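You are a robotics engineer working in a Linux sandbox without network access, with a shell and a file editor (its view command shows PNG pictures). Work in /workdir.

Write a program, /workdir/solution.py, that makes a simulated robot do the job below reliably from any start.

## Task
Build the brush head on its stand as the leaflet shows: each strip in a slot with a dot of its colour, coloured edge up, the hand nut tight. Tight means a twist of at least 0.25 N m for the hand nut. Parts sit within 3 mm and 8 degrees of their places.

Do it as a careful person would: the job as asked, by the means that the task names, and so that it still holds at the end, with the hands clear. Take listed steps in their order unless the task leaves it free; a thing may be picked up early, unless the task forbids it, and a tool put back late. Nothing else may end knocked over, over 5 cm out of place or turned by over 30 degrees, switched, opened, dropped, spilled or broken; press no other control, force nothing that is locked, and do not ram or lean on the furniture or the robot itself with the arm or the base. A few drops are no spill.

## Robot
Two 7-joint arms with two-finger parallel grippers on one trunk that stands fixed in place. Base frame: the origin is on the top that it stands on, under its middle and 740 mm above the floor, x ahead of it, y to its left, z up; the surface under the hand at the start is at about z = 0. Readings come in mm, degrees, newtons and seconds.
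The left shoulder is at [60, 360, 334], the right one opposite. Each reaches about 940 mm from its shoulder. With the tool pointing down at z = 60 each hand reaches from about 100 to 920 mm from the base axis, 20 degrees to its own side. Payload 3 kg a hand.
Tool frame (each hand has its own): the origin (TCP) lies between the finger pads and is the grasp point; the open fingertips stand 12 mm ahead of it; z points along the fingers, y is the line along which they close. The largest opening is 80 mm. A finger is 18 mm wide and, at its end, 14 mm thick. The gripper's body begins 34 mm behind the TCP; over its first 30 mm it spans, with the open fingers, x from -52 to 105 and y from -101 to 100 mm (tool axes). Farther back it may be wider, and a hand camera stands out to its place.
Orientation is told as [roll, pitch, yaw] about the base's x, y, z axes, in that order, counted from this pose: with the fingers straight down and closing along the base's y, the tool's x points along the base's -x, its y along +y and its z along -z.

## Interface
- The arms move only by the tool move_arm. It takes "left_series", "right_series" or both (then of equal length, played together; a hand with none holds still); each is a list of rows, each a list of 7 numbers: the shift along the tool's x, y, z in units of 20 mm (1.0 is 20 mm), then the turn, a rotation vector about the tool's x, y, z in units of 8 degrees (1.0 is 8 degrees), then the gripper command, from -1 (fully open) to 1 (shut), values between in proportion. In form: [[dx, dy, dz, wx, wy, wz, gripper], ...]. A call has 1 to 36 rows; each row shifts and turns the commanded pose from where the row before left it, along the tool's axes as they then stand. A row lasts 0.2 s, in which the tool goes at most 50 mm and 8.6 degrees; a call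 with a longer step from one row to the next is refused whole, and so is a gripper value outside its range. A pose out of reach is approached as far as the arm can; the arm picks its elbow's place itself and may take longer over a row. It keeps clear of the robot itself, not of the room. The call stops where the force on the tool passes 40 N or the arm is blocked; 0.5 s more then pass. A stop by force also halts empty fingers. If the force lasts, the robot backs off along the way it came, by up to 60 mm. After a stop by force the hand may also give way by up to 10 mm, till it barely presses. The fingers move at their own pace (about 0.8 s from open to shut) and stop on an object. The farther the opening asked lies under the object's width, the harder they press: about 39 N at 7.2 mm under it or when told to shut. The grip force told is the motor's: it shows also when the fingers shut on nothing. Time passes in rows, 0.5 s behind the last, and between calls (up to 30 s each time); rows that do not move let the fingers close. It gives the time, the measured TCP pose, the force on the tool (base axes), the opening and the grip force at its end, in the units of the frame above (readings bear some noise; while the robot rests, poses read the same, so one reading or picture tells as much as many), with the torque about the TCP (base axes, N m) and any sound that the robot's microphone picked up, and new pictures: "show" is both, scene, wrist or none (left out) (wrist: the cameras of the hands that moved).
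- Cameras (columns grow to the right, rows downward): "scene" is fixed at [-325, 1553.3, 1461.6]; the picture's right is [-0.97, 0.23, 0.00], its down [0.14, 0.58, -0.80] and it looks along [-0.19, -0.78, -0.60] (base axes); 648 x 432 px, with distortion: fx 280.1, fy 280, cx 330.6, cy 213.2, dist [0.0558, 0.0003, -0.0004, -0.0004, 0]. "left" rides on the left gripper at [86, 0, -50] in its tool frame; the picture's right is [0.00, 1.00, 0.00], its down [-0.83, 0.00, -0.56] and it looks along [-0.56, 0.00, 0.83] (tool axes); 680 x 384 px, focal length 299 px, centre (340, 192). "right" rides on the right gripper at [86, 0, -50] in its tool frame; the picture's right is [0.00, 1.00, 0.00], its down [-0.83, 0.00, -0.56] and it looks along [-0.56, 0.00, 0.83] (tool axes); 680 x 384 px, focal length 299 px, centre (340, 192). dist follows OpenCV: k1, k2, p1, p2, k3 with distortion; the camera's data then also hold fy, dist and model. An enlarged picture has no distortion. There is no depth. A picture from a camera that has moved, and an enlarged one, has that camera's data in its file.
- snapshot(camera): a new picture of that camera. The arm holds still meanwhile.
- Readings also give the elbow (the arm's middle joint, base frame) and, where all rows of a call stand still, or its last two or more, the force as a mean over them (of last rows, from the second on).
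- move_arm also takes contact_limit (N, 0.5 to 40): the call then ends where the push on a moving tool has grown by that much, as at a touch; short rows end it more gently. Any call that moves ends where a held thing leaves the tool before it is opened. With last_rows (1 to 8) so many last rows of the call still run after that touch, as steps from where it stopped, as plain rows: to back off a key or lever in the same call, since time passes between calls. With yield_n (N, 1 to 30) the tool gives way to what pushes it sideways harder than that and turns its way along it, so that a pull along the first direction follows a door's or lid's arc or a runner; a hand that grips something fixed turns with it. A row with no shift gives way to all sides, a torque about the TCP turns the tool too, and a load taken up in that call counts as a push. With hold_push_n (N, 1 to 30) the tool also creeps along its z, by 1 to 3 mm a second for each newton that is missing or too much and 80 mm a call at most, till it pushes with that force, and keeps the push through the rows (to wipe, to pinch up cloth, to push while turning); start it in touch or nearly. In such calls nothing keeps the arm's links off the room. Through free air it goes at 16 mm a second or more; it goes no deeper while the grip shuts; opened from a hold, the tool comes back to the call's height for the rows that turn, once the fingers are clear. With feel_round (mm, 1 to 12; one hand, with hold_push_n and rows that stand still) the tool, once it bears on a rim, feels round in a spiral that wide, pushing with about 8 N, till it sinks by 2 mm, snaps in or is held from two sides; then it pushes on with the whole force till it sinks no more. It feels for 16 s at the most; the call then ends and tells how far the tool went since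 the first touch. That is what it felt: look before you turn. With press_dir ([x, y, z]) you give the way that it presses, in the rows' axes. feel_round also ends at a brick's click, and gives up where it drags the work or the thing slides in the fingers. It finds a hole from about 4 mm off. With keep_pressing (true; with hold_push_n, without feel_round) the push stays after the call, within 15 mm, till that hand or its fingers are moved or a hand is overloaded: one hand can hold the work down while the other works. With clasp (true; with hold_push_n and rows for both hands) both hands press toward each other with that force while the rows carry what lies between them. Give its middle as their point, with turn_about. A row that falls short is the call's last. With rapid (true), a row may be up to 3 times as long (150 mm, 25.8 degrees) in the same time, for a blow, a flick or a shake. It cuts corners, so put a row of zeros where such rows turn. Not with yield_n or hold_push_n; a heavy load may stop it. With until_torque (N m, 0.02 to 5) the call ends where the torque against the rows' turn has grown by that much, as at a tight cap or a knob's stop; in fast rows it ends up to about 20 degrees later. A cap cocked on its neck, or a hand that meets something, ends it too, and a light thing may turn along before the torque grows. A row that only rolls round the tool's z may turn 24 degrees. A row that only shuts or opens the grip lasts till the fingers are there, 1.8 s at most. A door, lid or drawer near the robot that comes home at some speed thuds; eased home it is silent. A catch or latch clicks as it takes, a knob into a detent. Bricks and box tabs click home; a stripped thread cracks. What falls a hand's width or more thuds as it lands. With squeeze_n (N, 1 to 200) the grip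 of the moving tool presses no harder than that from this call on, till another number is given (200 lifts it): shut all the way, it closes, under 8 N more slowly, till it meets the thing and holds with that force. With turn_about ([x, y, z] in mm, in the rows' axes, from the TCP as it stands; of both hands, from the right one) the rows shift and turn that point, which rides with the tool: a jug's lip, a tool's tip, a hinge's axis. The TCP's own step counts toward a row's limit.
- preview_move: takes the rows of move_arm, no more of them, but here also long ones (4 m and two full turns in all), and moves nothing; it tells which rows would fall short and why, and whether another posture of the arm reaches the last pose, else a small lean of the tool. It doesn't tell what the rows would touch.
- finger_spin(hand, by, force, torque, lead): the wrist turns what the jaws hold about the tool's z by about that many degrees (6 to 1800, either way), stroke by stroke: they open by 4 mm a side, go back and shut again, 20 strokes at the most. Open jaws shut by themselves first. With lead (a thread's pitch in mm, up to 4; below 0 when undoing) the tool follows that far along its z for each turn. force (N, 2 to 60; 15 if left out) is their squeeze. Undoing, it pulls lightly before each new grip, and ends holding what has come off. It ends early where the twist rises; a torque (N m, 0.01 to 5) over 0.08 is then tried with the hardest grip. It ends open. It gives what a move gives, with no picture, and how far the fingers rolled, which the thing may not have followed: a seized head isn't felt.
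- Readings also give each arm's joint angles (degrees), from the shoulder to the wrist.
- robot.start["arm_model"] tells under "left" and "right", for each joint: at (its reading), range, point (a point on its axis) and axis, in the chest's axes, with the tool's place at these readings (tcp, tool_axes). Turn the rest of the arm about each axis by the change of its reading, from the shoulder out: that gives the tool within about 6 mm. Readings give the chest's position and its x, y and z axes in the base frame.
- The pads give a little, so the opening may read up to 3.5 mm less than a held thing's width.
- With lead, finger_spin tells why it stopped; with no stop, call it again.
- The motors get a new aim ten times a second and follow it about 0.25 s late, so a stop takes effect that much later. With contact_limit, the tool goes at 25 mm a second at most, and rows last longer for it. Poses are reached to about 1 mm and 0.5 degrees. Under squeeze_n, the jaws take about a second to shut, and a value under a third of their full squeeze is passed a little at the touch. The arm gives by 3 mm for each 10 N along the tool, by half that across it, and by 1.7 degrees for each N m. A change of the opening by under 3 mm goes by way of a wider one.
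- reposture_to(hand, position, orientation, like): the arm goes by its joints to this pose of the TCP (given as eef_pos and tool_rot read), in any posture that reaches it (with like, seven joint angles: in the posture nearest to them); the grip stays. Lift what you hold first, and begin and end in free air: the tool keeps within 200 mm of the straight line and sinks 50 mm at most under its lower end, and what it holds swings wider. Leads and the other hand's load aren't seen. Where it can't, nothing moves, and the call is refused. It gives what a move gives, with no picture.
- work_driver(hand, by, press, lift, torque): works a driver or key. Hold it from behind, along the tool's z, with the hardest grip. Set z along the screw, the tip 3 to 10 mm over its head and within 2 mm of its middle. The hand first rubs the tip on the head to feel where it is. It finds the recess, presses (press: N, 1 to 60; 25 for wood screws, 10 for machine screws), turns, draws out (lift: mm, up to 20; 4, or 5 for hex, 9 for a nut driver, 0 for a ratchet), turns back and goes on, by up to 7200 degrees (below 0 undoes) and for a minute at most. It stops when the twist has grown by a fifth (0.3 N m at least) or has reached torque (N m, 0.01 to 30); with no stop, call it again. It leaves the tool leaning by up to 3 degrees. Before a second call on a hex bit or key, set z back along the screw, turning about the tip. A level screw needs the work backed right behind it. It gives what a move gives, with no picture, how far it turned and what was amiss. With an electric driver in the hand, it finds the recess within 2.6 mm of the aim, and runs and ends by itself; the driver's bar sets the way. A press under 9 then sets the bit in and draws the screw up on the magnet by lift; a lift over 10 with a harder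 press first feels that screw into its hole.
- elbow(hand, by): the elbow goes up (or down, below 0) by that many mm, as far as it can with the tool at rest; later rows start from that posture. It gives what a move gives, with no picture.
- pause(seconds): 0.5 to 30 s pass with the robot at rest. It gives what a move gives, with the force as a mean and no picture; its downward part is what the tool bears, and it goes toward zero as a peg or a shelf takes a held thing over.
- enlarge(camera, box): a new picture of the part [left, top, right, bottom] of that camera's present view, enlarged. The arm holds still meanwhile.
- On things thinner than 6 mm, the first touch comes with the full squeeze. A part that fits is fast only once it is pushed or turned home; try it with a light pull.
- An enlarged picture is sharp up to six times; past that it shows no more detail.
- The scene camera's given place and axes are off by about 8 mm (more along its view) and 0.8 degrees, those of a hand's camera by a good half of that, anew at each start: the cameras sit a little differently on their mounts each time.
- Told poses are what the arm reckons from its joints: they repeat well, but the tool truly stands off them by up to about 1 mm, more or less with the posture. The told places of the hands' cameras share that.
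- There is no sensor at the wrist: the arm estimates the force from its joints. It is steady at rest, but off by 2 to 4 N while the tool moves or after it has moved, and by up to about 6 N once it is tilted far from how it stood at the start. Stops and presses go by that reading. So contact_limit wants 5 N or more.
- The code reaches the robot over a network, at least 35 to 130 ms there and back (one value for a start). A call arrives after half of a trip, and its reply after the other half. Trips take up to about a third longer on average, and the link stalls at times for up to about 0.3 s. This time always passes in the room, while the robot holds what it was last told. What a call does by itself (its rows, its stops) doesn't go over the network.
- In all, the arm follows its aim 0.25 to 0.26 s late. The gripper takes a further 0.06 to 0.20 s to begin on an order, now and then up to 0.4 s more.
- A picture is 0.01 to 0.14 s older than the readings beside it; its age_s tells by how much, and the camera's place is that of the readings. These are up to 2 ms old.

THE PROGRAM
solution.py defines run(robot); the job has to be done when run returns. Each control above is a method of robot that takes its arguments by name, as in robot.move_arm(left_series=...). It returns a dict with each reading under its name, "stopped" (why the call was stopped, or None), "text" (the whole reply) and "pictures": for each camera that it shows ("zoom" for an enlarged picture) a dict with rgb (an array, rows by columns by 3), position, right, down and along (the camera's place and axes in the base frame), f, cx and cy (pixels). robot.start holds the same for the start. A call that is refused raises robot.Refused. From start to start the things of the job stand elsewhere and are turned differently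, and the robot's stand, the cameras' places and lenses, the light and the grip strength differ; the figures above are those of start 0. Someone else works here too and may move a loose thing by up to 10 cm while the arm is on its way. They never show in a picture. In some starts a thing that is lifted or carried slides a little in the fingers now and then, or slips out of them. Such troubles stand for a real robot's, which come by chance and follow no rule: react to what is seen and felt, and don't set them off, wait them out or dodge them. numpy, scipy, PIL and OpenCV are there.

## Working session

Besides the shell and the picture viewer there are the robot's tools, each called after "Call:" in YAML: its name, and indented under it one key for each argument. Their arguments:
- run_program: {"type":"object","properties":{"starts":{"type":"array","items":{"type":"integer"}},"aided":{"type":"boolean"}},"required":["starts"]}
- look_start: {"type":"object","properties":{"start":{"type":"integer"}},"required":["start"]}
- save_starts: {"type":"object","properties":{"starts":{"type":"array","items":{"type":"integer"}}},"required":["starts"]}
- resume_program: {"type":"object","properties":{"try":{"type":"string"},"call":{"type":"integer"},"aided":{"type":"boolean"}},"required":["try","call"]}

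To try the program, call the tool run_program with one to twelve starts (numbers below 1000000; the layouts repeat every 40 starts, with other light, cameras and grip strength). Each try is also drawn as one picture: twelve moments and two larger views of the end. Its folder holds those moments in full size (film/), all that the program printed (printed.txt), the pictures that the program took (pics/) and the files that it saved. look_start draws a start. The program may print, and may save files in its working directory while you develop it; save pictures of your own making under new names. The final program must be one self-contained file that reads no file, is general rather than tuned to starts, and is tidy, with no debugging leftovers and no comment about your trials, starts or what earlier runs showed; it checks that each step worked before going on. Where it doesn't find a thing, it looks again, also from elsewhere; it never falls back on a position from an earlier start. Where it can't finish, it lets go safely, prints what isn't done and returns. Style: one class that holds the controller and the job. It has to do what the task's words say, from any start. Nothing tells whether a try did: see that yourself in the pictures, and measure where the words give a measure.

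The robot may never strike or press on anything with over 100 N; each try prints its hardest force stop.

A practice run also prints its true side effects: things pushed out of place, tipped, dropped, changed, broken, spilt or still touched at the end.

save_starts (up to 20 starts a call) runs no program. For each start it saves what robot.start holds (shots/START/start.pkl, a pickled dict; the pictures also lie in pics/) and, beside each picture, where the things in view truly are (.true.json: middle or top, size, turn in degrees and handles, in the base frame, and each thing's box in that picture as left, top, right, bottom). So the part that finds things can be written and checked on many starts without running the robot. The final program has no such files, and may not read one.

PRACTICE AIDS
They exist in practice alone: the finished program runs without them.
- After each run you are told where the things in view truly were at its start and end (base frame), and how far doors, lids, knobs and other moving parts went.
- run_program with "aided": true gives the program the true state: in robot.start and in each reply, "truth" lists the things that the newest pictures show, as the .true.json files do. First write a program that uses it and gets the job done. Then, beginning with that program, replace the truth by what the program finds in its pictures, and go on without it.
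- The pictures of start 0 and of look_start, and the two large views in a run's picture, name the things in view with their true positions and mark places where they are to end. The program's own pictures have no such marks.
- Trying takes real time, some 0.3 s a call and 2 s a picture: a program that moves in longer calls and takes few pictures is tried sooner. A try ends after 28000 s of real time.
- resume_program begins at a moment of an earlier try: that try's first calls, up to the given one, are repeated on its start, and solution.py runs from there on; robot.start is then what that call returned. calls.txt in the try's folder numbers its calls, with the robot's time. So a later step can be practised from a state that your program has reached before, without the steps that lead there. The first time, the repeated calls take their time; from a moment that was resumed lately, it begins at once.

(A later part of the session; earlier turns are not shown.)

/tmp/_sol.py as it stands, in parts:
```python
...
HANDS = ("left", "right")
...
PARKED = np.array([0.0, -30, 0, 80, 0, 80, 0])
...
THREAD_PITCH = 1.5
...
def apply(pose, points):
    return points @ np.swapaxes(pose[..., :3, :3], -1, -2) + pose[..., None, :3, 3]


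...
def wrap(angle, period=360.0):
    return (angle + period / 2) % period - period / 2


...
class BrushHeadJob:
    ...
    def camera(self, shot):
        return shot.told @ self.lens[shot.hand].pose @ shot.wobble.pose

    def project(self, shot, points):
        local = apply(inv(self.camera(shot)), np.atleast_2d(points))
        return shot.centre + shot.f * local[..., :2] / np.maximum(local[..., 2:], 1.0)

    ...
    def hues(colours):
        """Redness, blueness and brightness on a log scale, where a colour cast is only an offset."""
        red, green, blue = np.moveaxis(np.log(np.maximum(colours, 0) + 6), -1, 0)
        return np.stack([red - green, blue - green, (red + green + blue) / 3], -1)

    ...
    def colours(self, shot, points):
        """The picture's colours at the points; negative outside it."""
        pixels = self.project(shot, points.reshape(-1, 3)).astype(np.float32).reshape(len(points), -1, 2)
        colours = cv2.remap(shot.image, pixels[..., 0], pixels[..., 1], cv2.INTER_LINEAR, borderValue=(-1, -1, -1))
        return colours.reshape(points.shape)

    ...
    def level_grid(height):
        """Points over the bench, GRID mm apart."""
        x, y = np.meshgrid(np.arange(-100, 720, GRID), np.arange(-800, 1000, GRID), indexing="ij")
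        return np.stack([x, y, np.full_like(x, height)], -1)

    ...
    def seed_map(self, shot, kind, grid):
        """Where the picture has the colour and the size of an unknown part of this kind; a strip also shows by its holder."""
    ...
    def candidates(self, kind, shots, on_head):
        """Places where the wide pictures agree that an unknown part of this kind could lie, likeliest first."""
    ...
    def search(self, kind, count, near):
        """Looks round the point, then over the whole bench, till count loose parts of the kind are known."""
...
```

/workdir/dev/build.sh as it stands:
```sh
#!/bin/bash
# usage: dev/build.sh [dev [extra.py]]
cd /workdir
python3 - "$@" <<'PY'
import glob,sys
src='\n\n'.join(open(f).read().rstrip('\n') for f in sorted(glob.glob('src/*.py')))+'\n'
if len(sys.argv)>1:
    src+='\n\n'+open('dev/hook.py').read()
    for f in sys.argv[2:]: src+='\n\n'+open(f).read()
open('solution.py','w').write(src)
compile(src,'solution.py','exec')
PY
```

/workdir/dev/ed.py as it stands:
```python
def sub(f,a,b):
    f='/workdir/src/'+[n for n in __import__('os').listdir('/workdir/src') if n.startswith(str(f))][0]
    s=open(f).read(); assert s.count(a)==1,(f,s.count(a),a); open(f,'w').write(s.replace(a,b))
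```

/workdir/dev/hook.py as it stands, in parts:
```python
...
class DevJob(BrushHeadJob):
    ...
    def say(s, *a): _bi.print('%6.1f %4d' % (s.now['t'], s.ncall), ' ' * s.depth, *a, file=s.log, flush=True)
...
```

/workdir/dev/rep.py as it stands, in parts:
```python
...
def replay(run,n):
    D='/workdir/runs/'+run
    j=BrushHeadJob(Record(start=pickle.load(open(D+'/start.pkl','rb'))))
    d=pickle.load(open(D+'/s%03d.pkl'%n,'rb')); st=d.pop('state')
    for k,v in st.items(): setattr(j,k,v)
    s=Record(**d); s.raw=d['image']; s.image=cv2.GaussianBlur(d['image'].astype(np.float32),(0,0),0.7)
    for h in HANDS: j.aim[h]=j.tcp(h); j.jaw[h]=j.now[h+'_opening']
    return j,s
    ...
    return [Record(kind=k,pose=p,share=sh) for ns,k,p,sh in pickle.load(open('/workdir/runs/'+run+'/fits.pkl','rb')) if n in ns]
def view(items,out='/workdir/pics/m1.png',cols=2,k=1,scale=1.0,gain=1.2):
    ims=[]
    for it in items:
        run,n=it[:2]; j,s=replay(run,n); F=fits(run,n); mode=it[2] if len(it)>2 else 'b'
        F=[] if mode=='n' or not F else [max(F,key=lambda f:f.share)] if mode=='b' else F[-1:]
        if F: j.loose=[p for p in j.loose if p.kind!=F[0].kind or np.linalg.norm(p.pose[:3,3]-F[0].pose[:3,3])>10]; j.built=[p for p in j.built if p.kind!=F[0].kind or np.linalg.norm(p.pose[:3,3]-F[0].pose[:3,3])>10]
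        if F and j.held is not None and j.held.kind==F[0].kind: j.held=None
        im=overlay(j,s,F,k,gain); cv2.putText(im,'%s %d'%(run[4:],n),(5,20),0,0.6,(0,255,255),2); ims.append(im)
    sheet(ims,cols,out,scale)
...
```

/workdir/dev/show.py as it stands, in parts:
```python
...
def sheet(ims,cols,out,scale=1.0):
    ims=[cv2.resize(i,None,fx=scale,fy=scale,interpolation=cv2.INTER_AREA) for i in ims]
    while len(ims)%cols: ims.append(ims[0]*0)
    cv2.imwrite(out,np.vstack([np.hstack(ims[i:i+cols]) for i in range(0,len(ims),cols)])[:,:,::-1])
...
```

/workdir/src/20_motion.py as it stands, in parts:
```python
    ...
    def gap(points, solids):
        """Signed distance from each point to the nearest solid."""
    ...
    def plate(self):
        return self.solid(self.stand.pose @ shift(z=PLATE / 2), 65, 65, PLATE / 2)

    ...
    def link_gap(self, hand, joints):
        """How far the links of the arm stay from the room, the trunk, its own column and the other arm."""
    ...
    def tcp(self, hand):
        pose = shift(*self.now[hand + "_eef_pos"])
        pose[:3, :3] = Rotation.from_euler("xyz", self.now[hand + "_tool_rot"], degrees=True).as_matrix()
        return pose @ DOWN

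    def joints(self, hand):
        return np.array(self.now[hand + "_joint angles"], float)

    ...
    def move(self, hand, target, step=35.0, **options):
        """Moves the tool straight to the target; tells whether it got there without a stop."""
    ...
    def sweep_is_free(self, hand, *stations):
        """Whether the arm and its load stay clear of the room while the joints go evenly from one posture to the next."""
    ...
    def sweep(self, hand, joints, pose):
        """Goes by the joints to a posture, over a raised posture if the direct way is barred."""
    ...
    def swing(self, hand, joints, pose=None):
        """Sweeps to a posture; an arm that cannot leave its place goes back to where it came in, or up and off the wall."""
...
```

View /workdir/runs/025_start85/film.png

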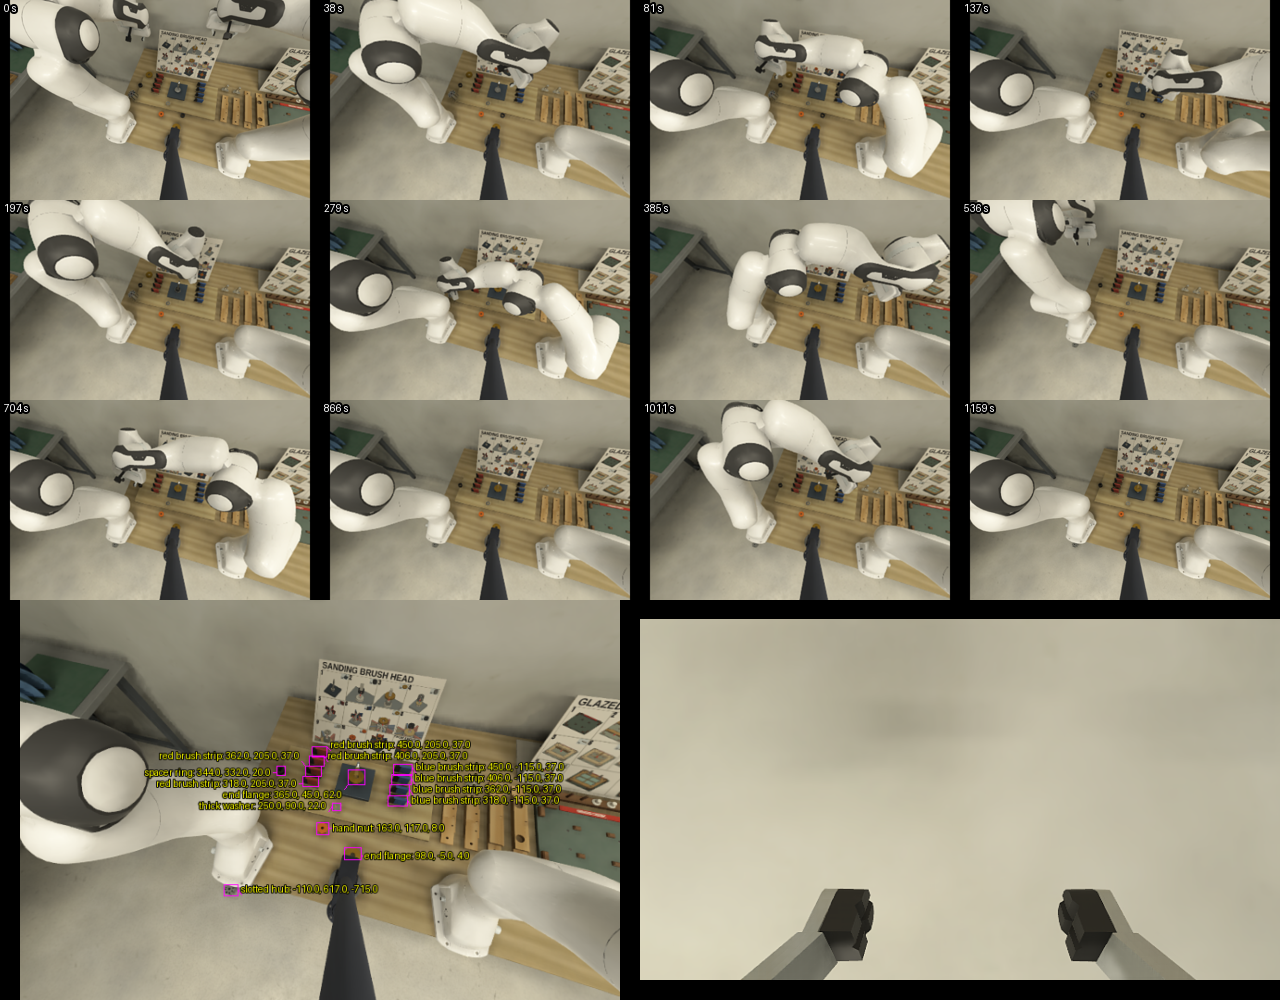

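```bash
cd /workdir/dev && cat > t_w63.py <<'E'
from rep import *
run='025_start63'
ims=[]
for n in range(132,150):
    j,s=replay(run,n)
    if s.f<400:
        p=np.array([324,598,20.]); px=j.project(s,p)[0]
        grid=j.level_grid(20.0); m=j.seed_map(s,'washer',grid); c=np.unravel_index(np.linalg.norm(grid-p,axis=2).argmin(),m.shape)
        print(n,s.hand,j.camera(s)[:3,3],px,m[c[0]-5:c[0]+6,c[1]-5:c[1]+6].max(),[(round(r,2),q[:2].tolist()) for r,q in sorted(j.candidates('washer',[s],False),key=lambda e:-e[0])[:6]])
        im=np.clip(s.raw*1.2,0,255).astype(np.uint8).copy(); cv2.circle(im,tuple(px.astype(int).tolist()),22,(0,255,0),1); ims.append(im)
sheet(ims[:4],2,'/workdir/pics/m1.png',1)
E
OMP_NUM_THREADS=1 python3 t_w63.py
```

```text
134 left [341.9  359.18 385.57] [535.43 133.39] 0.465129 [(np.float64(0.52), [428.0, 774.0]), (np.float64(0.5), [466.0, 64.0]), (np.float64(0.47), [466.0, -16.0]), (np.float64(0.45), [478.0, 774.0]), (np.float64(0.34), [586.0, 802.0]), (np.float64(0.34), [582.0, 772.0])]
143 right [435.58 287.46 314.06] [224.76 280.11] 0.13995814 [(np.float64(0.51), [228.0, 766.0]), (np.float64(0.47), [-50.0, 162.0]), (np.float64(0.45), [488.0, 768.0]), (np.float64(0.45), [244.0, 832.0]), (np.float64(0.44), [-84.0, 170.0]), (np.float64(0.41), [282.0, 882.0])]
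```

View /workdir/pics/m1.png

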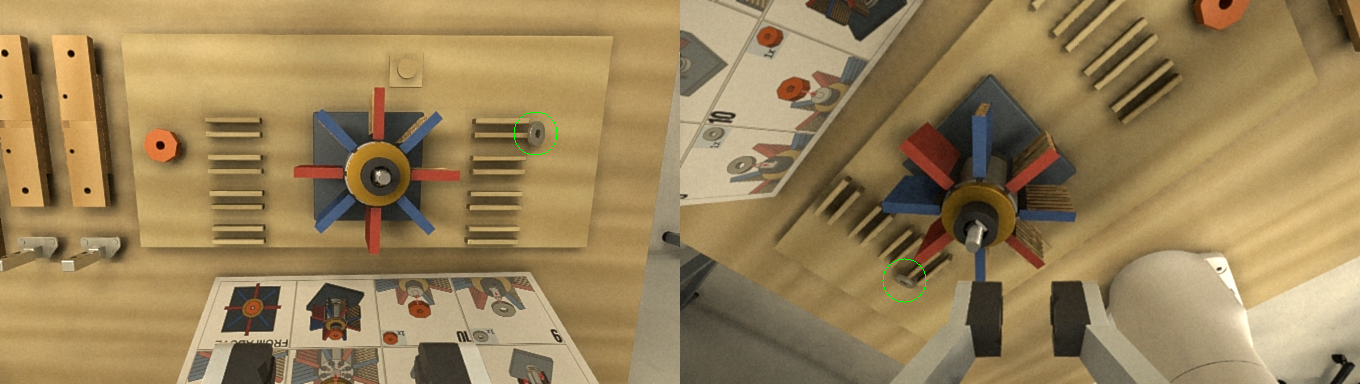

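```bash
cd /workdir/dev && cat > t_edge.py <<'E'
from rep import *
import glob,os
for D in sorted(glob.glob('/workdir/runs/02[45]_*')):
    run=os.path.basename(D); S=[]
    j,_=replay(run,16)
    a=np.arange(300,520,2.0); x=np.arange(-200,60,2.0); A=[];B=[]
    for n in range(1,15):
        _,s=replay(run,n)
        if s.f>400: continue
        for pts,acc in ((apply(j.board,np.array([[[u,v,0] for u in range(-60,100,20)] for v in a])),A),(np.array([[[u,j.board[1,3]*0+v,0] for v in (-230,-200,-170,170,200,230)] for u in x]),B)):
            c=j.colours(s,pts); ok=c[...,1]>=0; h=j.hues(c)-j.wood[s.hand]
            acc.append(np.where(ok,(h[...,1]<0.15)*1.0,np.nan))
    import warnings; warnings.simplefilter('ignore')
    A=np.nanmean(np.array(A),(0,2)); B=np.nanmean(np.array(B),(0,2))
    print(run,j.board[:2,3].round(),'left',a[np.flatnonzero(A>0.4).max()] if (A>0.4).any() else None,'near',x[np.flatnonzero(B>0.3).min()] if (B>0.3).any() else None)
E
OMP_NUM_THREADS=1 python3 t_edge.py
```

```text
024_start11 [340. 195.] left 382.0 near -68.0
024_start19 [340.  46.] left 384.0 near -68.0
024_start24 [290.  44.] left 382.0 near -118.0
024_start29 [290. 145.] left 384.0 near -118.0
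024_start30 [340.  45.] left 384.0 near -68.0
024_start33 [340.  95.] left 384.0 near -68.0
024_start36 [340.  95.] left 384.0 near -68.0
024_start37 [340.  96.] left 384.0 near -70.0
024_start46 [340.  95.] left 384.0 near -68.0
024_start51 [340. 195.] left 384.0 near -68.0
024_start63 [340. 395.] left 384.0 near -68.0
024_start79 [340. 495.] left 384.0 near -66.0
025_start63 [340. 395.] left 384.0 near -68.0
025_start64 [290.  45.] left 382.0 near -118.0
025_start80 [340.  95.] left 384.0 near -68.0
025_start81 [340.  96.] left 384.0 near -200.0
025_start82 [340.  44.] left 382.0 near -68.0
025_start83 [341. 195.] left 384.0 near -66.0
025_start84 [341.  95.] left 384.0 near -66.0
025_start85 [341.  44.] left 382.0 near -66.0
025_start86 [340.  95.] left 384.0 near -68.0
025_start87 [340.  95.] left 384.0 near -68.0
025_start88 [340.  95.] left 384.0 near -70.0
025_start89 [290. 145.] left 384.0 near -118.0
```

```bash
cd /workdir/dev && cat > /tmp/e2.py <<'E'
from ed import sub
sub(50,'''        free &= self.gap(feet, [self.plate()]) < 25 if on_head else (ahead < 265) & (np.abs(aside) < 520)
        maps = [self.seed_map(shot, kind, grid) * free for shot in shots]
''','''        free &= self.gap(feet, [self.plate()]) < 25 if on_head else (ahead > -365) & (ahead < 265) & (aside > -520) & (aside < 350)
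        maps = [self.seed_map(shot, kind, grid) * free * np.where(aside < -320, 0.6, 1.0) for shot in shots]
''')
sub(10,'''        self.berth = dict(self.aim)
''','''        self.berth = dict(self.aim)
        self.trail = {hand: [] for hand in HANDS}
''')
sub(20,'''        """Sweeps to a posture; an arm that cannot leave its place goes back to where it came in, or up and off the wall."""
''','''        """Sweeps to a posture.

        An arm that cannot leave its place first goes back to where it came in, up and off the wall, or to its last posture.
        """
''')
sub(20,'''                    and self.move(hand, refuge) and self.sweep(hand, joints, pose)):
                return True
        return False
''','''                    and self.move(hand, refuge) and self.sweep(hand, joints, pose)):
                return True
        return (self.held is None and bool(self.trail[hand]) and self.sweep(hand, self.trail[hand].pop(), None)
                and self.sweep(hand, joints, pose))
''')
sub(20,'''            if not (self.swing(hand, PARKED) or self.swing(hand, PARKED)):
                raise RuntimeError(f"the {hand} arm cannot get out of the way")
            self.parked.add(hand)
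''','''            if not any(self.swing(hand, PARKED) for _ in range(5)):
                raise RuntimeError(f"the {hand} arm cannot get out of the way")
            self.parked.add(hand)
            self.trail[hand] = []
''')
sub(20,'''        if not self.swing(way.hand, way.joints, way.path[0]):
            if "left the tool" not in (self.now["stopped"] or ""):
                self.setbacks.append((way.hand, way.path[0]))
            return False
''','''        before = self.joints(way.hand)
        if not self.swing(way.hand, way.joints, way.path[0]):
            if "left the tool" not in (self.now["stopped"] or ""):
                self.setbacks.append((way.hand, way.path[0]))
            return False
        self.trail[way.hand].append(before)
''')
E
PYTHONPATH=. python3 /tmp/e2.py
cat > t_stuck.py <<'E'
from rep import *
j,s=replay('025_start63',149); h='left'
a=j.joints(h); _,s0=None,None
j0,_=replay('025_start63',147); b=j0.joints(h)
print(a,b,j.link_gap(h,np.array([a,b])))
P=np.linspace(a,PARKED,20); print(j.link_gap(h,P).round())
print(j.sweep_is_free(h,a,b), j.sweep_is_free(h,b,PARKED))
E
OMP_NUM_THREADS=1 python3 t_stuck.py
cat > x_nut2.py <<'E'
STEPS = ("ring", "flange", "hub", "flange", "ring", "washer", "nut")
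_leave = DevJob.leave_on_stand
def _spin(s, hand, sense, torque):
    def truth():
        s.robot.snapshot(camera=hand); y = {t['name']: t for t in s.last_truth}
        g = lambda n, k: y[n][k] if n in y else np.nan
        return np.array([g('hand nut', 'yaw'), g('dressing stand', 'yaw'), y['hand nut']['centre'][2]], float)
    def one(torque, by=1200, force=15):
        s.now = s.robot.finger_spin(hand=hand, by=by * sense, force=force, torque=torque, lead=THREAD_PITCH * sense)
        s.aim[hand], s.jaw[hand] = s.tcp(hand), s.now[hand + "_opening"]
        s.say('SPIN', torque, {k: v for k, v in s.now.items() if k not in ('pictures', 'truth') and 'left' not in k and 'right' not in k})
        return s.now['stopped']
    for _ in range(6):
        if one(torque): break
    if sense < 0: return 0
    last = truth(); out = ['z%.0f' % last[2]]
    s.robot.pause(seconds=30); t = truth(); out.append('wait %+.0f' % wrap(t[0] - last[0])); last = t
    for tq in (0.5, 0.5, 0.7, 0.7, 0.9, 0.9, 1.2, 1.6, 2.5):
        r = one(tq, 200) or ''; t = truth()
        m = re.search(r"at about (\d+\.\d+)", r)
        out.append('%.1f:%s n%+.0f s%+.0f z%.0f%s' % (tq, 'ok' if 'rose to' in r else m[1] if m else r[:20], wrap(t[0] - last[0]), wrap(t[1] - last[1]), t[2], ' CRACK' * ('crack' in s.now['text'])))
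        last = t
    s.robot.pause(seconds=30); t = truth(); out.append('wait %+.0f' % wrap(t[0] - last[0]))
    print(' | '.join(out))
    return 1.0
DevJob.spin = _spin
E
./build.sh dev dev/x_nut2.py
```

```text
[ 138.2  -17.3    1.5  148.3   -4.8   64.7 -194.8] [130.9 -65.4 -12.6 173.2 -10.6  79.6  10.6] [75.73 36.06]
[ 76.  33. -11. -56. -98. -83. -38.   8.  52.  95. 132. 166. 196. 219. 238. 250. 256. 256. 250. 240.]
True True
```

Call:
run_program:
  starts: [121,124,127,128,139,156,150,123]
  aided: true

```text
start 121: the program ran to its end; ended at 839 s after 380 calls; force stops 0; side effects: none; picture: runs/026_start121/film.png
truly, at the start (base frame, mm): slotted hub middle [249.0, 58.0, 37.0], turned -84.0 degrees; spacer ring middle [461.0, 29.0, 20.0], turned 79.0 degrees; red brush strip middle [318.0, 255.0, 37.0], turned -90.0 degrees; blue brush strip middle [318.0, -65.0, 37.0], turned -90.0 degrees; red brush strip middle [362.0, 255.0, 37.0], turned -90.0 degrees; blue brush strip middle [362.0, -65.0, 37.0], turned -90.0 degrees; red brush strip middle [406.0, 255.0, 37.0], turned -90.0 degrees; red brush strip middle [450.0, 255.0, 37.0], turned -90.0 degrees; leaflet middle [599.0, 153.0, 133.0], turned -90.0 degrees; cup hinge middle [470.0, -245.0, 31.0], turned -90.0 degrees; dressing stand middle [365.0, 95.0, 85.0], turned -90.0 degrees; brush head kit board middle [340.0, 95.0, 12.0], turned -90.0 degrees; cup hinge middle [470.0, -325.0, 31.0], turned -90.0 degrees
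truly, at the end (base frame, mm): slotted hub middle [363.0, 95.0, 91.0], turned -95.0 degrees; spacer ring middle [364.0, 96.0, 131.0], turned 115.0 degrees; end flange middle [364.0, 95.0, 62.0], turned -54.0 degrees; end flange middle [363.0, 96.0, 120.0], turned 22.0 degrees; red brush strip middle [318.0, 255.0, 37.0], turned -90.0 degrees; blue brush strip middle [318.0, -65.0, 37.0], turned -90.0 degrees; red brush strip middle [362.0, 255.0, 37.0], turned -90.0 degrees; blue brush strip middle [362.0, -65.0, 37.0], turned -90.0 degrees; red brush strip middle [406.0, 255.0, 37.0], turned -90.0 degrees; blue brush strip middle [406.0, -65.0, 37.0], turned -90.0 degrees; red brush strip middle [450.0, 255.0, 37.0], turned -90.0 degrees; thick washer middle [363.0, 95.0, 141.0], turned -47.0 degrees; hand nut middle [363.0, 95.0, 151.0], turned -9.0 degrees
z151 | wait +0 | 0.5: n-3 s-1 z151 | 0.5: n+0 s+0 z151 | 0.7: n-2 s-1 z151 | 0.7:the grip shut on not n+1 s+0 z151 | 0.9:the jaws are shut, a n+0 s+0 z151 | 0.9:the jaws are shut, a n+0 s+0 z151 | 1.2:the jaws are shut, a n+0 s+0 z151 | 1.6:the jaws are shut, a n+0 s+0 z151 | 2.5:the jaws are shut, a n+0 s+0 z151 | wait +0
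The brush head is built and its nut is tight.
t=839 calls=380 shots=74 cpu=67

start 124: the program ran to its end; ended at 811 s after 362 calls; force stops 0; side effects: none; picture: runs/026_start124/film.png
truly, at the start (base frame, mm): slotted hub middle [154.0, 178.0, 25.0], turned -50.0 degrees; spacer ring middle [402.0, 328.0, 20.0], turned 14.0 degrees; end flange middle [311.0, 368.0, 16.0], turned -123.0 degrees; spacer ring middle [202.0, -14.0, 16.0], turned -66.0 degrees; end flange middle [141.0, -157.0, 4.0], turned -19.0 degrees; red brush strip middle [318.0, 255.0, 37.0], turned -90.0 degrees; blue brush strip middle [318.0, -65.0, 37.0], turned -90.0 degrees; blue brush strip middle [362.0, -65.0, 37.0], turned -90.0 degrees; red brush strip middle [406.0, 255.0, 37.0], turned -90.0 degrees; blue brush strip middle [406.0, -65.0, 37.0], turned -90.0 degrees; red brush strip middle [450.0, 255.0, 37.0], turned -90.0 degrees; blue brush strip middle [450.0, -65.0, 37.0], turned -90.0 degrees; hand nut middle [266.0, -116.0, 20.0], turned -86.0 degrees; leaflet middle [597.0, 200.0, 133.0], turned -89.0 degrees; dressing stand middle [365.0, 95.0, 85.0], turned -90.0 degrees; cup hinge middle [470.0, -325.0, 31.0], turned -90.0 degrees
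truly, at the end (base frame, mm): slotted hub middle [363.0, 94.0, 91.0], turned 179.0 degrees; spacer ring middle [363.0, 94.0, 131.0], turned 153.0 degrees; end flange middle [363.0, 95.0, 62.0], turned -115.0 degrees; end flange middle [363.0, 94.0, 120.0], turned 93.0 degrees; red brush strip middle [318.0, 254.0, 37.0], turned -90.0 degrees; blue brush strip middle [318.0, -66.0, 37.0], turned -90.0 degrees; red brush strip middle [362.0, 254.0, 37.0], turned -90.0 degrees; blue brush strip middle [362.0, -66.0, 37.0], turned -90.0 degrees; red brush strip middle [406.0, 254.0, 37.0], turned -90.0 degrees; blue brush strip middle [406.0, -66.0, 37.0], turned -90.0 degrees; red brush strip middle [450.0, 254.0, 37.0], turned -90.0 degrees; blue brush strip middle [450.0, -66.0, 37.0], turned -90.0 degrees; thick washer middle [363.0, 94.0, 141.0], turned 117.0 degrees; hand nut middle [363.0, 94.0, 151.0], turned -68.0 degrees
z151 | wait +0 | 0.5: n-1 s+0 z151 | 0.5: n+0 s+0 z151 | 0.7:the grip shut on not n+1 s+0 z151 | 0.7:the jaws are shut, a n+0 s+0 z151 | 0.9:the jaws are shut, a n+0 s+0 z151 | 0.9:the jaws are shut, a n+0 s+0 z151 | 1.2:the jaws are shut, a n+0 s+0 z151 | 1.6:the jaws are shut, a n+0 s+0 z151 | 2.5:the jaws are shut, a n+0 s+0 z151 | wait +0
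The brush head is built and its nut is tight.
t=811 calls=362 shots=72 cpu=67

start 127: the program ran to its end; ended at 886 s after 411 calls; force stops 0; side effects: none; picture: runs/026_start127/film.png
truly, at the start (base frame, mm): slotted hub middle [335.0, 412.0, 31.0], turned -35.0 degrees; spacer ring middle [158.0, 94.0, 8.0], turned 58.0 degrees; end flange middle [232.0, 71.0, 16.0], turned 36.0 degrees; spacer ring middle [228.0, 214.0, 20.0], turned 150.0 degrees; end flange middle [311.0, -137.0, 16.0], turned -88.0 degrees; red brush strip middle [318.0, 255.0, 37.0], turned -90.0 degrees; blue brush strip middle [318.0, -65.0, 37.0], turned -90.0 degrees; red brush strip middle [362.0, 255.0, 37.0], turned -90.0 degrees; blue brush strip middle [362.0, -65.0, 37.0], turned -90.0 degrees; red brush strip middle [406.0, 255.0, 37.0], turned -90.0 degrees; blue brush strip middle [406.0, -65.0, 37.0], turned -90.0 degrees; red brush strip middle [450.0, 255.0, 37.0], turned -90.0 degrees; blue brush strip middle [450.0, -65.0, 37.0], turned -90.0 degrees; thick washer middle [250.0, 140.0, 22.0], turned -90.0 degrees; hand nut middle [248.0, -165.0, 20.0], turned 78.0 degrees; leaflet middle [606.0, 61.0, 133.0], turned -91.0 degrees
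truly, at the end (base frame, mm): slotted hub middle [364.0, 95.0, 91.0], turned -94.0 degrees; end flange middle [364.0, 94.0, 120.0], turned 170.0 degrees; spacer ring middle [364.0, 95.0, 131.0], turned -10.0 degrees; end flange middle [364.0, 95.0, 62.0], turned 7.0 degrees; red brush strip middle [318.0, 255.0, 37.0], turned -90.0 degrees; blue brush strip middle [318.0, -65.0, 37.0], turned -90.0 degrees; red brush strip middle [362.0, 255.0, 37.0], turned -90.0 degrees; blue brush strip middle [362.0, -65.0, 37.0], turned -90.0 degrees; red brush strip middle [406.0, 255.0, 37.0], turned -90.0 degrees; blue brush strip middle [406.0, -65.0, 37.0], turned -90.0 degrees; red brush strip middle [450.0, 255.0, 37.0], turned -90.0 degrees; blue brush strip middle [450.0, -65.0, 37.0], turned -90.0 degrees; hand nut middle [364.0, 95.0, 151.0], turned 154.0 degrees
z151 | wait +0 | 0.5:ok n-4 s+0 z151 | 0.5: n-1 s-1 z151 | 0.7: n+0 s+0 z151 | 0.7: n+0 s+0 z151 | 0.9:the grip shut on not n-1 s-1 z151 | 0.9:the jaws are shut, a n+0 s+0 z151 | 1.2:the jaws are shut, a n+0 s+0 z151 | 1.6:the jaws are shut, a n+0 s+0 z151 | 2.5:the jaws are shut, a n+0 s+0 z151 | wait +0
The brush head is built and its nut is tight.
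t=886 calls=411 shots=83 cpu=69

start 128: the program ran to its end; ended at 922 s after 390 calls; force stops 0; side effects: none; picture: runs/026_start128/film.png
truly, at the start (base frame, mm): slotted hub middle [262.0, 416.0, 25.0], turned -28.0 degrees; end flange middle [211.0, 313.0, 16.0], turned -117.0 degrees; red brush strip middle [318.0, 255.0, 37.0], turned -90.0 degrees; blue brush strip middle [318.0, -65.0, 37.0], turned -90.0 degrees; red brush strip middle [362.0, 255.0, 37.0], turned -90.0 degrees; blue brush strip middle [362.0, -65.0, 37.0], turned -90.0 degrees; red brush strip middle [406.0, 255.0, 37.0], turned -90.0 degrees; blue brush strip middle [406.0, -65.0, 37.0], turned -90.0 degrees; red brush strip middle [450.0, 255.0, 37.0], turned -90.0 degrees; blue brush strip middle [450.0, -65.0, 37.0], turned -90.0 degrees; leaflet middle [610.0, 163.0, 133.0], turned -88.0 degrees; cup hinge middle [470.0, -245.0, 31.0], turned -90.0 degrees; cup hinge middle [470.0, -325.0, 31.0], turned -90.0 degrees; dressing stand middle [365.0, 95.0, 85.0], turned -90.0 degrees; brush head kit board middle [340.0, 95.0, 12.0], turned -90.0 degrees
truly, at the end (base frame, mm): slotted hub middle [365.0, 95.0, 91.0], turned 83.0 degrees; spacer ring middle [365.0, 95.0, 131.0], turned 88.0 degrees; end flange middle [366.0, 95.0, 120.0], turned 115.0 degrees; end flange middle [366.0, 95.0, 62.0], turned -4.0 degrees; red brush strip middle [318.0, 255.0, 37.0], turned -90.0 degrees; blue brush strip middle [318.0, -65.0, 37.0], turned -90.0 degrees; red brush strip middle [362.0, 255.0, 37.0], turned -90.0 degrees; blue brush strip middle [362.0, -65.0, 37.0], turned -90.0 degrees; red brush strip middle [406.0, 255.0, 37.0], turned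 -90.0 degrees; blue brush strip middle [406.0, -65.0, 37.0], turned -90.0 degrees; red brush strip middle [450.0, 255.0, 37.0], turned -90.0 degrees; blue brush strip middle [450.0, -65.0, 37.0], turned -90.0 degrees; thick washer middle [366.0, 95.0, 141.0], turned 112.0 degrees; hand nut middle [365.0, 95.0, 151.0], turned 169.0 degrees
z151 | wait +0 | 0.5: n-6 s+0 z151 | 0.5: n+0 s+0 z151 | 0.7: n+0 s+0 z151 | 0.7: n+0 s-1 z151 | 0.9: n-1 s-1 z151 | 0.9:the grip shut on not n+0 s+0 z151 | 1.2:the jaws are shut, a n+0 s+0 z151 | 1.6:the jaws are shut, a n+0 s+0 z151 | 2.5:the jaws are shut, a n+0 s+0 z151 | wait +0
The brush head is built and its nut is tight.
t=922 calls=390 shots=78 cpu=81

start 139: the program ran to its end; ended at 884 s after 441 calls; force stops 0; side effects: none; picture: runs/026_start139/film.png
truly, at the start (base frame, mm): slotted hub middle [393.0, 293.0, 37.0], turned 77.0 degrees; spacer ring middle [307.0, 295.0, 20.0], turned 80.0 degrees; end flange middle [518.0, 356.0, 4.0], turned 87.0 degrees; spacer ring middle [187.0, 92.0, 8.0], turned -89.0 degrees; end flange middle [332.0, -235.0, 16.0], turned -52.0 degrees; red brush strip middle [318.0, 205.0, 37.0], turned -90.0 degrees; blue brush strip middle [318.0, -115.0, 37.0], turned -90.0 degrees; red brush strip middle [362.0, 205.0, 37.0], turned -90.0 degrees; blue brush strip middle [362.0, -115.0, 37.0], turned -90.0 degrees; red brush strip middle [406.0, 205.0, 37.0], turned -90.0 degrees; blue brush strip middle [406.0, -115.0, 37.0], turned -90.0 degrees; red brush strip middle [450.0, 205.0, 37.0], turned -90.0 degrees; blue brush strip middle [450.0, -115.0, 37.0], turned -90.0 degrees; thick washer middle [250.0, 90.0, 22.0], turned -90.0 degrees;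 hand nut middle [195.0, -219.0, 10.0], turned -59.0 degrees; leaflet middle [608.0, 43.0, 133.0], turned -92.0 degrees
truly, at the end (base frame, mm): slotted hub middle [365.0, 44.0, 91.0], turned -92.0 degrees; spacer ring middle [365.0, 45.0, 131.0], turned -74.0 degrees; end flange middle [364.0, 44.0, 62.0], turned 179.0 degrees; end flange middle [364.0, 44.0, 120.0], turned -43.0 degrees; red brush strip middle [318.0, 205.0, 37.0], turned -90.0 degrees; blue brush strip middle [318.0, -115.0, 37.0], turned -90.0 degrees; red brush strip middle [362.0, 205.0, 37.0], turned -90.0 degrees; blue brush strip middle [362.0, -115.0, 37.0], turned -90.0 degrees; red brush strip middle [406.0, 205.0, 37.0], turned -90.0 degrees; blue brush strip middle [406.0, -115.0, 37.0], turned -90.0 degrees; red brush strip middle [450.0, 205.0, 37.0], turned -90.0 degrees; blue brush strip middle [450.0, -115.0, 37.0], turned -90.0 degrees; thick washer middle [364.0, 45.0, 141.0], turned -94.0 degrees; hand nut middle [364.0, 44.0, 151.0], turned -23.0 degrees
z151 | wait +0 | 0.5: n-20 s+0 z151 | 0.5:the grip shut on not n-4 s+0 z151 | 0.7:the jaws are shut, a n+0 s+0 z151 | 0.7:the jaws are shut, a n+0 s+0 z151 | 0.9:the jaws are shut, a n+0 s+0 z151 | 0.9:the jaws are shut, a n+0 s+0 z151 | 1.2:the jaws are shut, a n+0 s+0 z151 | 1.6:the jaws are shut, a n+0 s+0 z151 | 2.5:the jaws are shut, a n+0 s+0 z151 | wait +0
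The brush head is built and its nut is tight.
t=884 calls=441 shots=85 cpu=88

start 156: the program ran to its end; ended at 894 s after 368 calls; force stops 0; side effects: none; picture: runs/026_start156/film.png
truly, at the start (base frame, mm): slotted hub middle [401.0, 434.0, 25.0], turned 133.0 degrees; spacer ring middle [175.0, 155.0, 8.0], turned 95.0 degrees; end flange middle [400.0, 345.0, 16.0], turned -6.0 degrees; spacer ring middle [181.0, 253.0, 8.0], turned 24.0 degrees; end flange middle [201.0, 4.0, 13.0], turned -22.0 degrees; red brush strip middle [318.0, 255.0, 37.0], turned -90.0 degrees; blue brush strip middle [318.0, -65.0, 37.0], turned -90.0 degrees; red brush strip middle [362.0, 255.0, 37.0], turned -90.0 degrees; blue brush strip middle [362.0, -65.0, 37.0], turned -90.0 degrees; red brush strip middle [406.0, 255.0, 37.0], turned -90.0 degrees; blue brush strip middle [406.0, -65.0, 37.0], turned -90.0 degrees; red brush strip middle [450.0, 255.0, 37.0], turned -90.0 degrees; blue brush strip middle [450.0, -65.0, 37.0], turned -90.0 degrees; thick washer middle [250.0, 140.0, 22.0], turned -90.0 degrees; hand nut middle [257.0, -182.0, 20.0], turned 73.0 degrees; leaflet middle [605.0, 87.0, 133.0], turned -90.0 degrees
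truly, at the end (base frame, mm): slotted hub middle [363.0, 96.0, 91.0], turned 87.0 degrees; spacer ring middle [363.0, 96.0, 132.0], turned 121.0 degrees; end flange middle [363.0, 97.0, 62.0], turned 18.0 degrees; end flange middle [363.0, 96.0, 120.0], turned 3.0 degrees; red brush strip middle [318.0, 255.0, 37.0], turned -90.0 degrees; blue brush strip middle [318.0, -65.0, 37.0], turned -90.0 degrees; red brush strip middle [362.0, 255.0, 37.0], turned -90.0 degrees; blue brush strip middle [362.0, -65.0, 37.0], turned -90.0 degrees; red brush strip middle [406.0, 255.0, 37.0], turned -90.0 degrees; blue brush strip middle [406.0, -65.0, 37.0], turned -90.0 degrees; red brush strip middle [450.0, 255.0, 37.0], turned -90.0 degrees; blue brush strip middle [450.0, -65.0, 37.0], turned -90.0 degrees; thick washer middle [363.0, 96.0, 142.0], turned 115.0 degrees; hand nut middle [363.0, 96.0, 152.0], turned 159.0 degrees
z152 | wait +0 | 0.5: n-4 s+0 z152 | 0.5: n-1 s-1 z152 | 0.7:ok n-5 s+0 z152 | 0.7: n-2 s-1 z152 | 0.9: n-1 s+0 z152 | 0.9: n-1 s-1 z152 | 1.2: n-1 s+0 z152 | 1.6: n+0 s+0 z152 | 2.5: n+0 s+0 z152 | wait +0
The brush head is built and its nut is tight.
t=894 calls=368 shots=74 cpu=63

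start 150: the program ran to its end; ended at 884 s after 362 calls; force stops 0; side effects: none; picture: runs/026_start150/film.png
truly, at the start (base frame, mm): slotted hub middle [255.0, 328.0, 37.0], turned 97.0 degrees; spacer ring middle [326.0, 282.0, 20.0], turned 74.0 degrees; end flange middle [394.0, 376.0, 4.0], turned -114.0 degrees; spacer ring middle [395.0, -211.0, 20.0], turned 144.0 degrees; end flange middle [326.0, -199.0, 16.0], turned -78.0 degrees; red brush strip middle [318.0, 205.0, 37.0], turned -90.0 degrees; blue brush strip middle [318.0, -115.0, 37.0], turned -90.0 degrees; red brush strip middle [362.0, 205.0, 37.0], turned -90.0 degrees; blue brush strip middle [362.0, -115.0, 37.0], turned -90.0 degrees; red brush strip middle [406.0, 205.0, 37.0], turned -90.0 degrees; blue brush strip middle [406.0, -115.0, 37.0], turned -90.0 degrees; red brush strip middle [450.0, 205.0, 37.0], turned -90.0 degrees; blue brush strip middle [450.0, -115.0, 37.0], turned -90.0 degrees; thick washer middle [250.0, 90.0, 22.0], turned -90.0 degrees; hand nut middle [328.0, -54.0, 20.0], turned -174.0 degrees; leaflet middle [611.0, 43.0, 133.0], turned -92.0 degrees
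truly, at the end (base frame, mm): slotted hub middle [364.0, 45.0, 91.0], turned 88.0 degrees; end flange middle [364.0, 46.0, 120.0], turned 72.0 degrees; spacer ring middle [363.0, 46.0, 132.0], turned -9.0 degrees; end flange middle [364.0, 45.0, 62.0], turned -49.0 degrees; red brush strip middle [318.0, 205.0, 37.0], turned -90.0 degrees; blue brush strip middle [318.0, -115.0, 37.0], turned -90.0 degrees; red brush strip middle [362.0, 205.0, 37.0], turned -90.0 degrees; blue brush strip middle [362.0, -115.0, 37.0], turned -90.0 degrees; red brush strip middle [406.0, 205.0, 37.0], turned -90.0 degrees; blue brush strip middle [406.0, -115.0, 37.0], turned -90.0 degrees; red brush strip middle [450.0, 205.0, 37.0], turned -90.0 degrees; blue brush strip middle [450.0, -115.0, 37.0], turned -90.0 degrees; thick washer middle [363.0, 46.0, 142.0], turned 108.0 degrees; hand nut middle [364.0, 45.0, 152.0], turned 15.0 degrees
z152 | wait +0 | 0.5: n-3 s+0 z152 | 0.5: n-2 s-1 z152 | 0.7: n-2 s+0 z152 | 0.7: n-1 s+0 z152 | 0.9:0.61 n-1 s+0 z152 | 0.9: n-1 s-1 z152 | 1.2: n+0 s+0 z152 | 1.6: n-1 s+0 z152 | 2.5: n+0 s+0 z152 | wait +0
The brush head is built and its nut is tight.
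t=884 calls=362 shots=73 cpu=61

start 123: the program ran to its end; ended at 906 s after 355 calls; force stops 0; side effects: none; picture: runs/026_start123/film.png
truly, at the start (base frame, mm): slotted hub middle [439.0, 510.0, 31.0], turned 178.0 degrees; spacer ring middle [284.0, 474.0, 20.0], turned 136.0 degrees; spacer ring middle [258.0, 287.0, 20.0], turned 17.0 degrees; end flange middle [246.0, 162.0, 16.0], turned 24.0 degrees; red brush strip middle [318.0, 355.0, 37.0], turned -90.0 degrees; blue brush strip middle [318.0, 35.0, 37.0], turned -90.0 degrees; red brush strip middle [362.0, 355.0, 37.0], turned -90.0 degrees; blue brush strip middle [362.0, 35.0, 37.0], turned -90.0 degrees; red brush strip middle [406.0, 355.0, 37.0], turned -90.0 degrees; blue brush strip middle [406.0, 35.0, 37.0], turned -90.0 degrees; red brush strip middle [450.0, 355.0, 37.0], turned -90.0 degrees; blue brush strip middle [450.0, 35.0, 37.0], turned -90.0 degrees; leaflet middle [604.0, 177.0, 133.0], turned -92.0 degrees; cup hinge middle [470.0, -145.0, 31.0], turned -90.0 degrees; dressing stand middle [365.0, 195.0, 85.0], turned -90.0 degrees; cup hinge middle [470.0, -225.0, 31.0], turned -90.0 degrees
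truly, at the end (base frame, mm): slotted hub middle [365.0, 194.0, 91.0], turned 85.0 degrees; spacer ring middle [365.0, 194.0, 131.0], turned 68.0 degrees; end flange middle [365.0, 194.0, 120.0], turned -102.0 degrees; spacer ring middle [365.0, 194.0, 50.0], turned 37.0 degrees; end flange middle [365.0, 195.0, 62.0], turned -5.0 degrees; red brush strip middle [318.0, 355.0, 37.0], turned -90.0 degrees; blue brush strip middle [318.0, 35.0, 37.0], turned -90.0 degrees; red brush strip middle [362.0, 355.0, 37.0], turned -90.0 degrees; blue brush strip middle [362.0, 35.0, 37.0], turned -90.0 degrees; red brush strip middle [406.0, 355.0, 37.0], turned -90.0 degrees; blue brush strip middle [406.0, 35.0, 37.0], turned -90.0 degrees; red brush strip middle [450.0, 355.0, 37.0], turned -90.0 degrees; blue brush strip middle [450.0, 35.0, 37.0], turned -90.0 degrees; thick washer middle [365.0, 193.0, 141.0], turned 39.0 degrees; hand nut middle [365.0, 194.0, 151.0], turned 169.0 degrees
z151 | wait +0 | 0.5:ok n-1 s+0 z151 | 0.5: n+0 s+0 z151 | 0.7:0.58 n+0 s-1 z151 | 0.7:0.59 n+0 s+0 z151 | 0.9: n-1 s+0 z151 | 0.9: n+0 s+0 z151 | 1.2: n-1 s-1 z151 | 1.6: n+0 s+0 z151 | 2.5: n+0 s+0 z151 | wait +0
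The brush head is built and its nut is tight.
t=906 calls=355 shots=70 cpu=65
```

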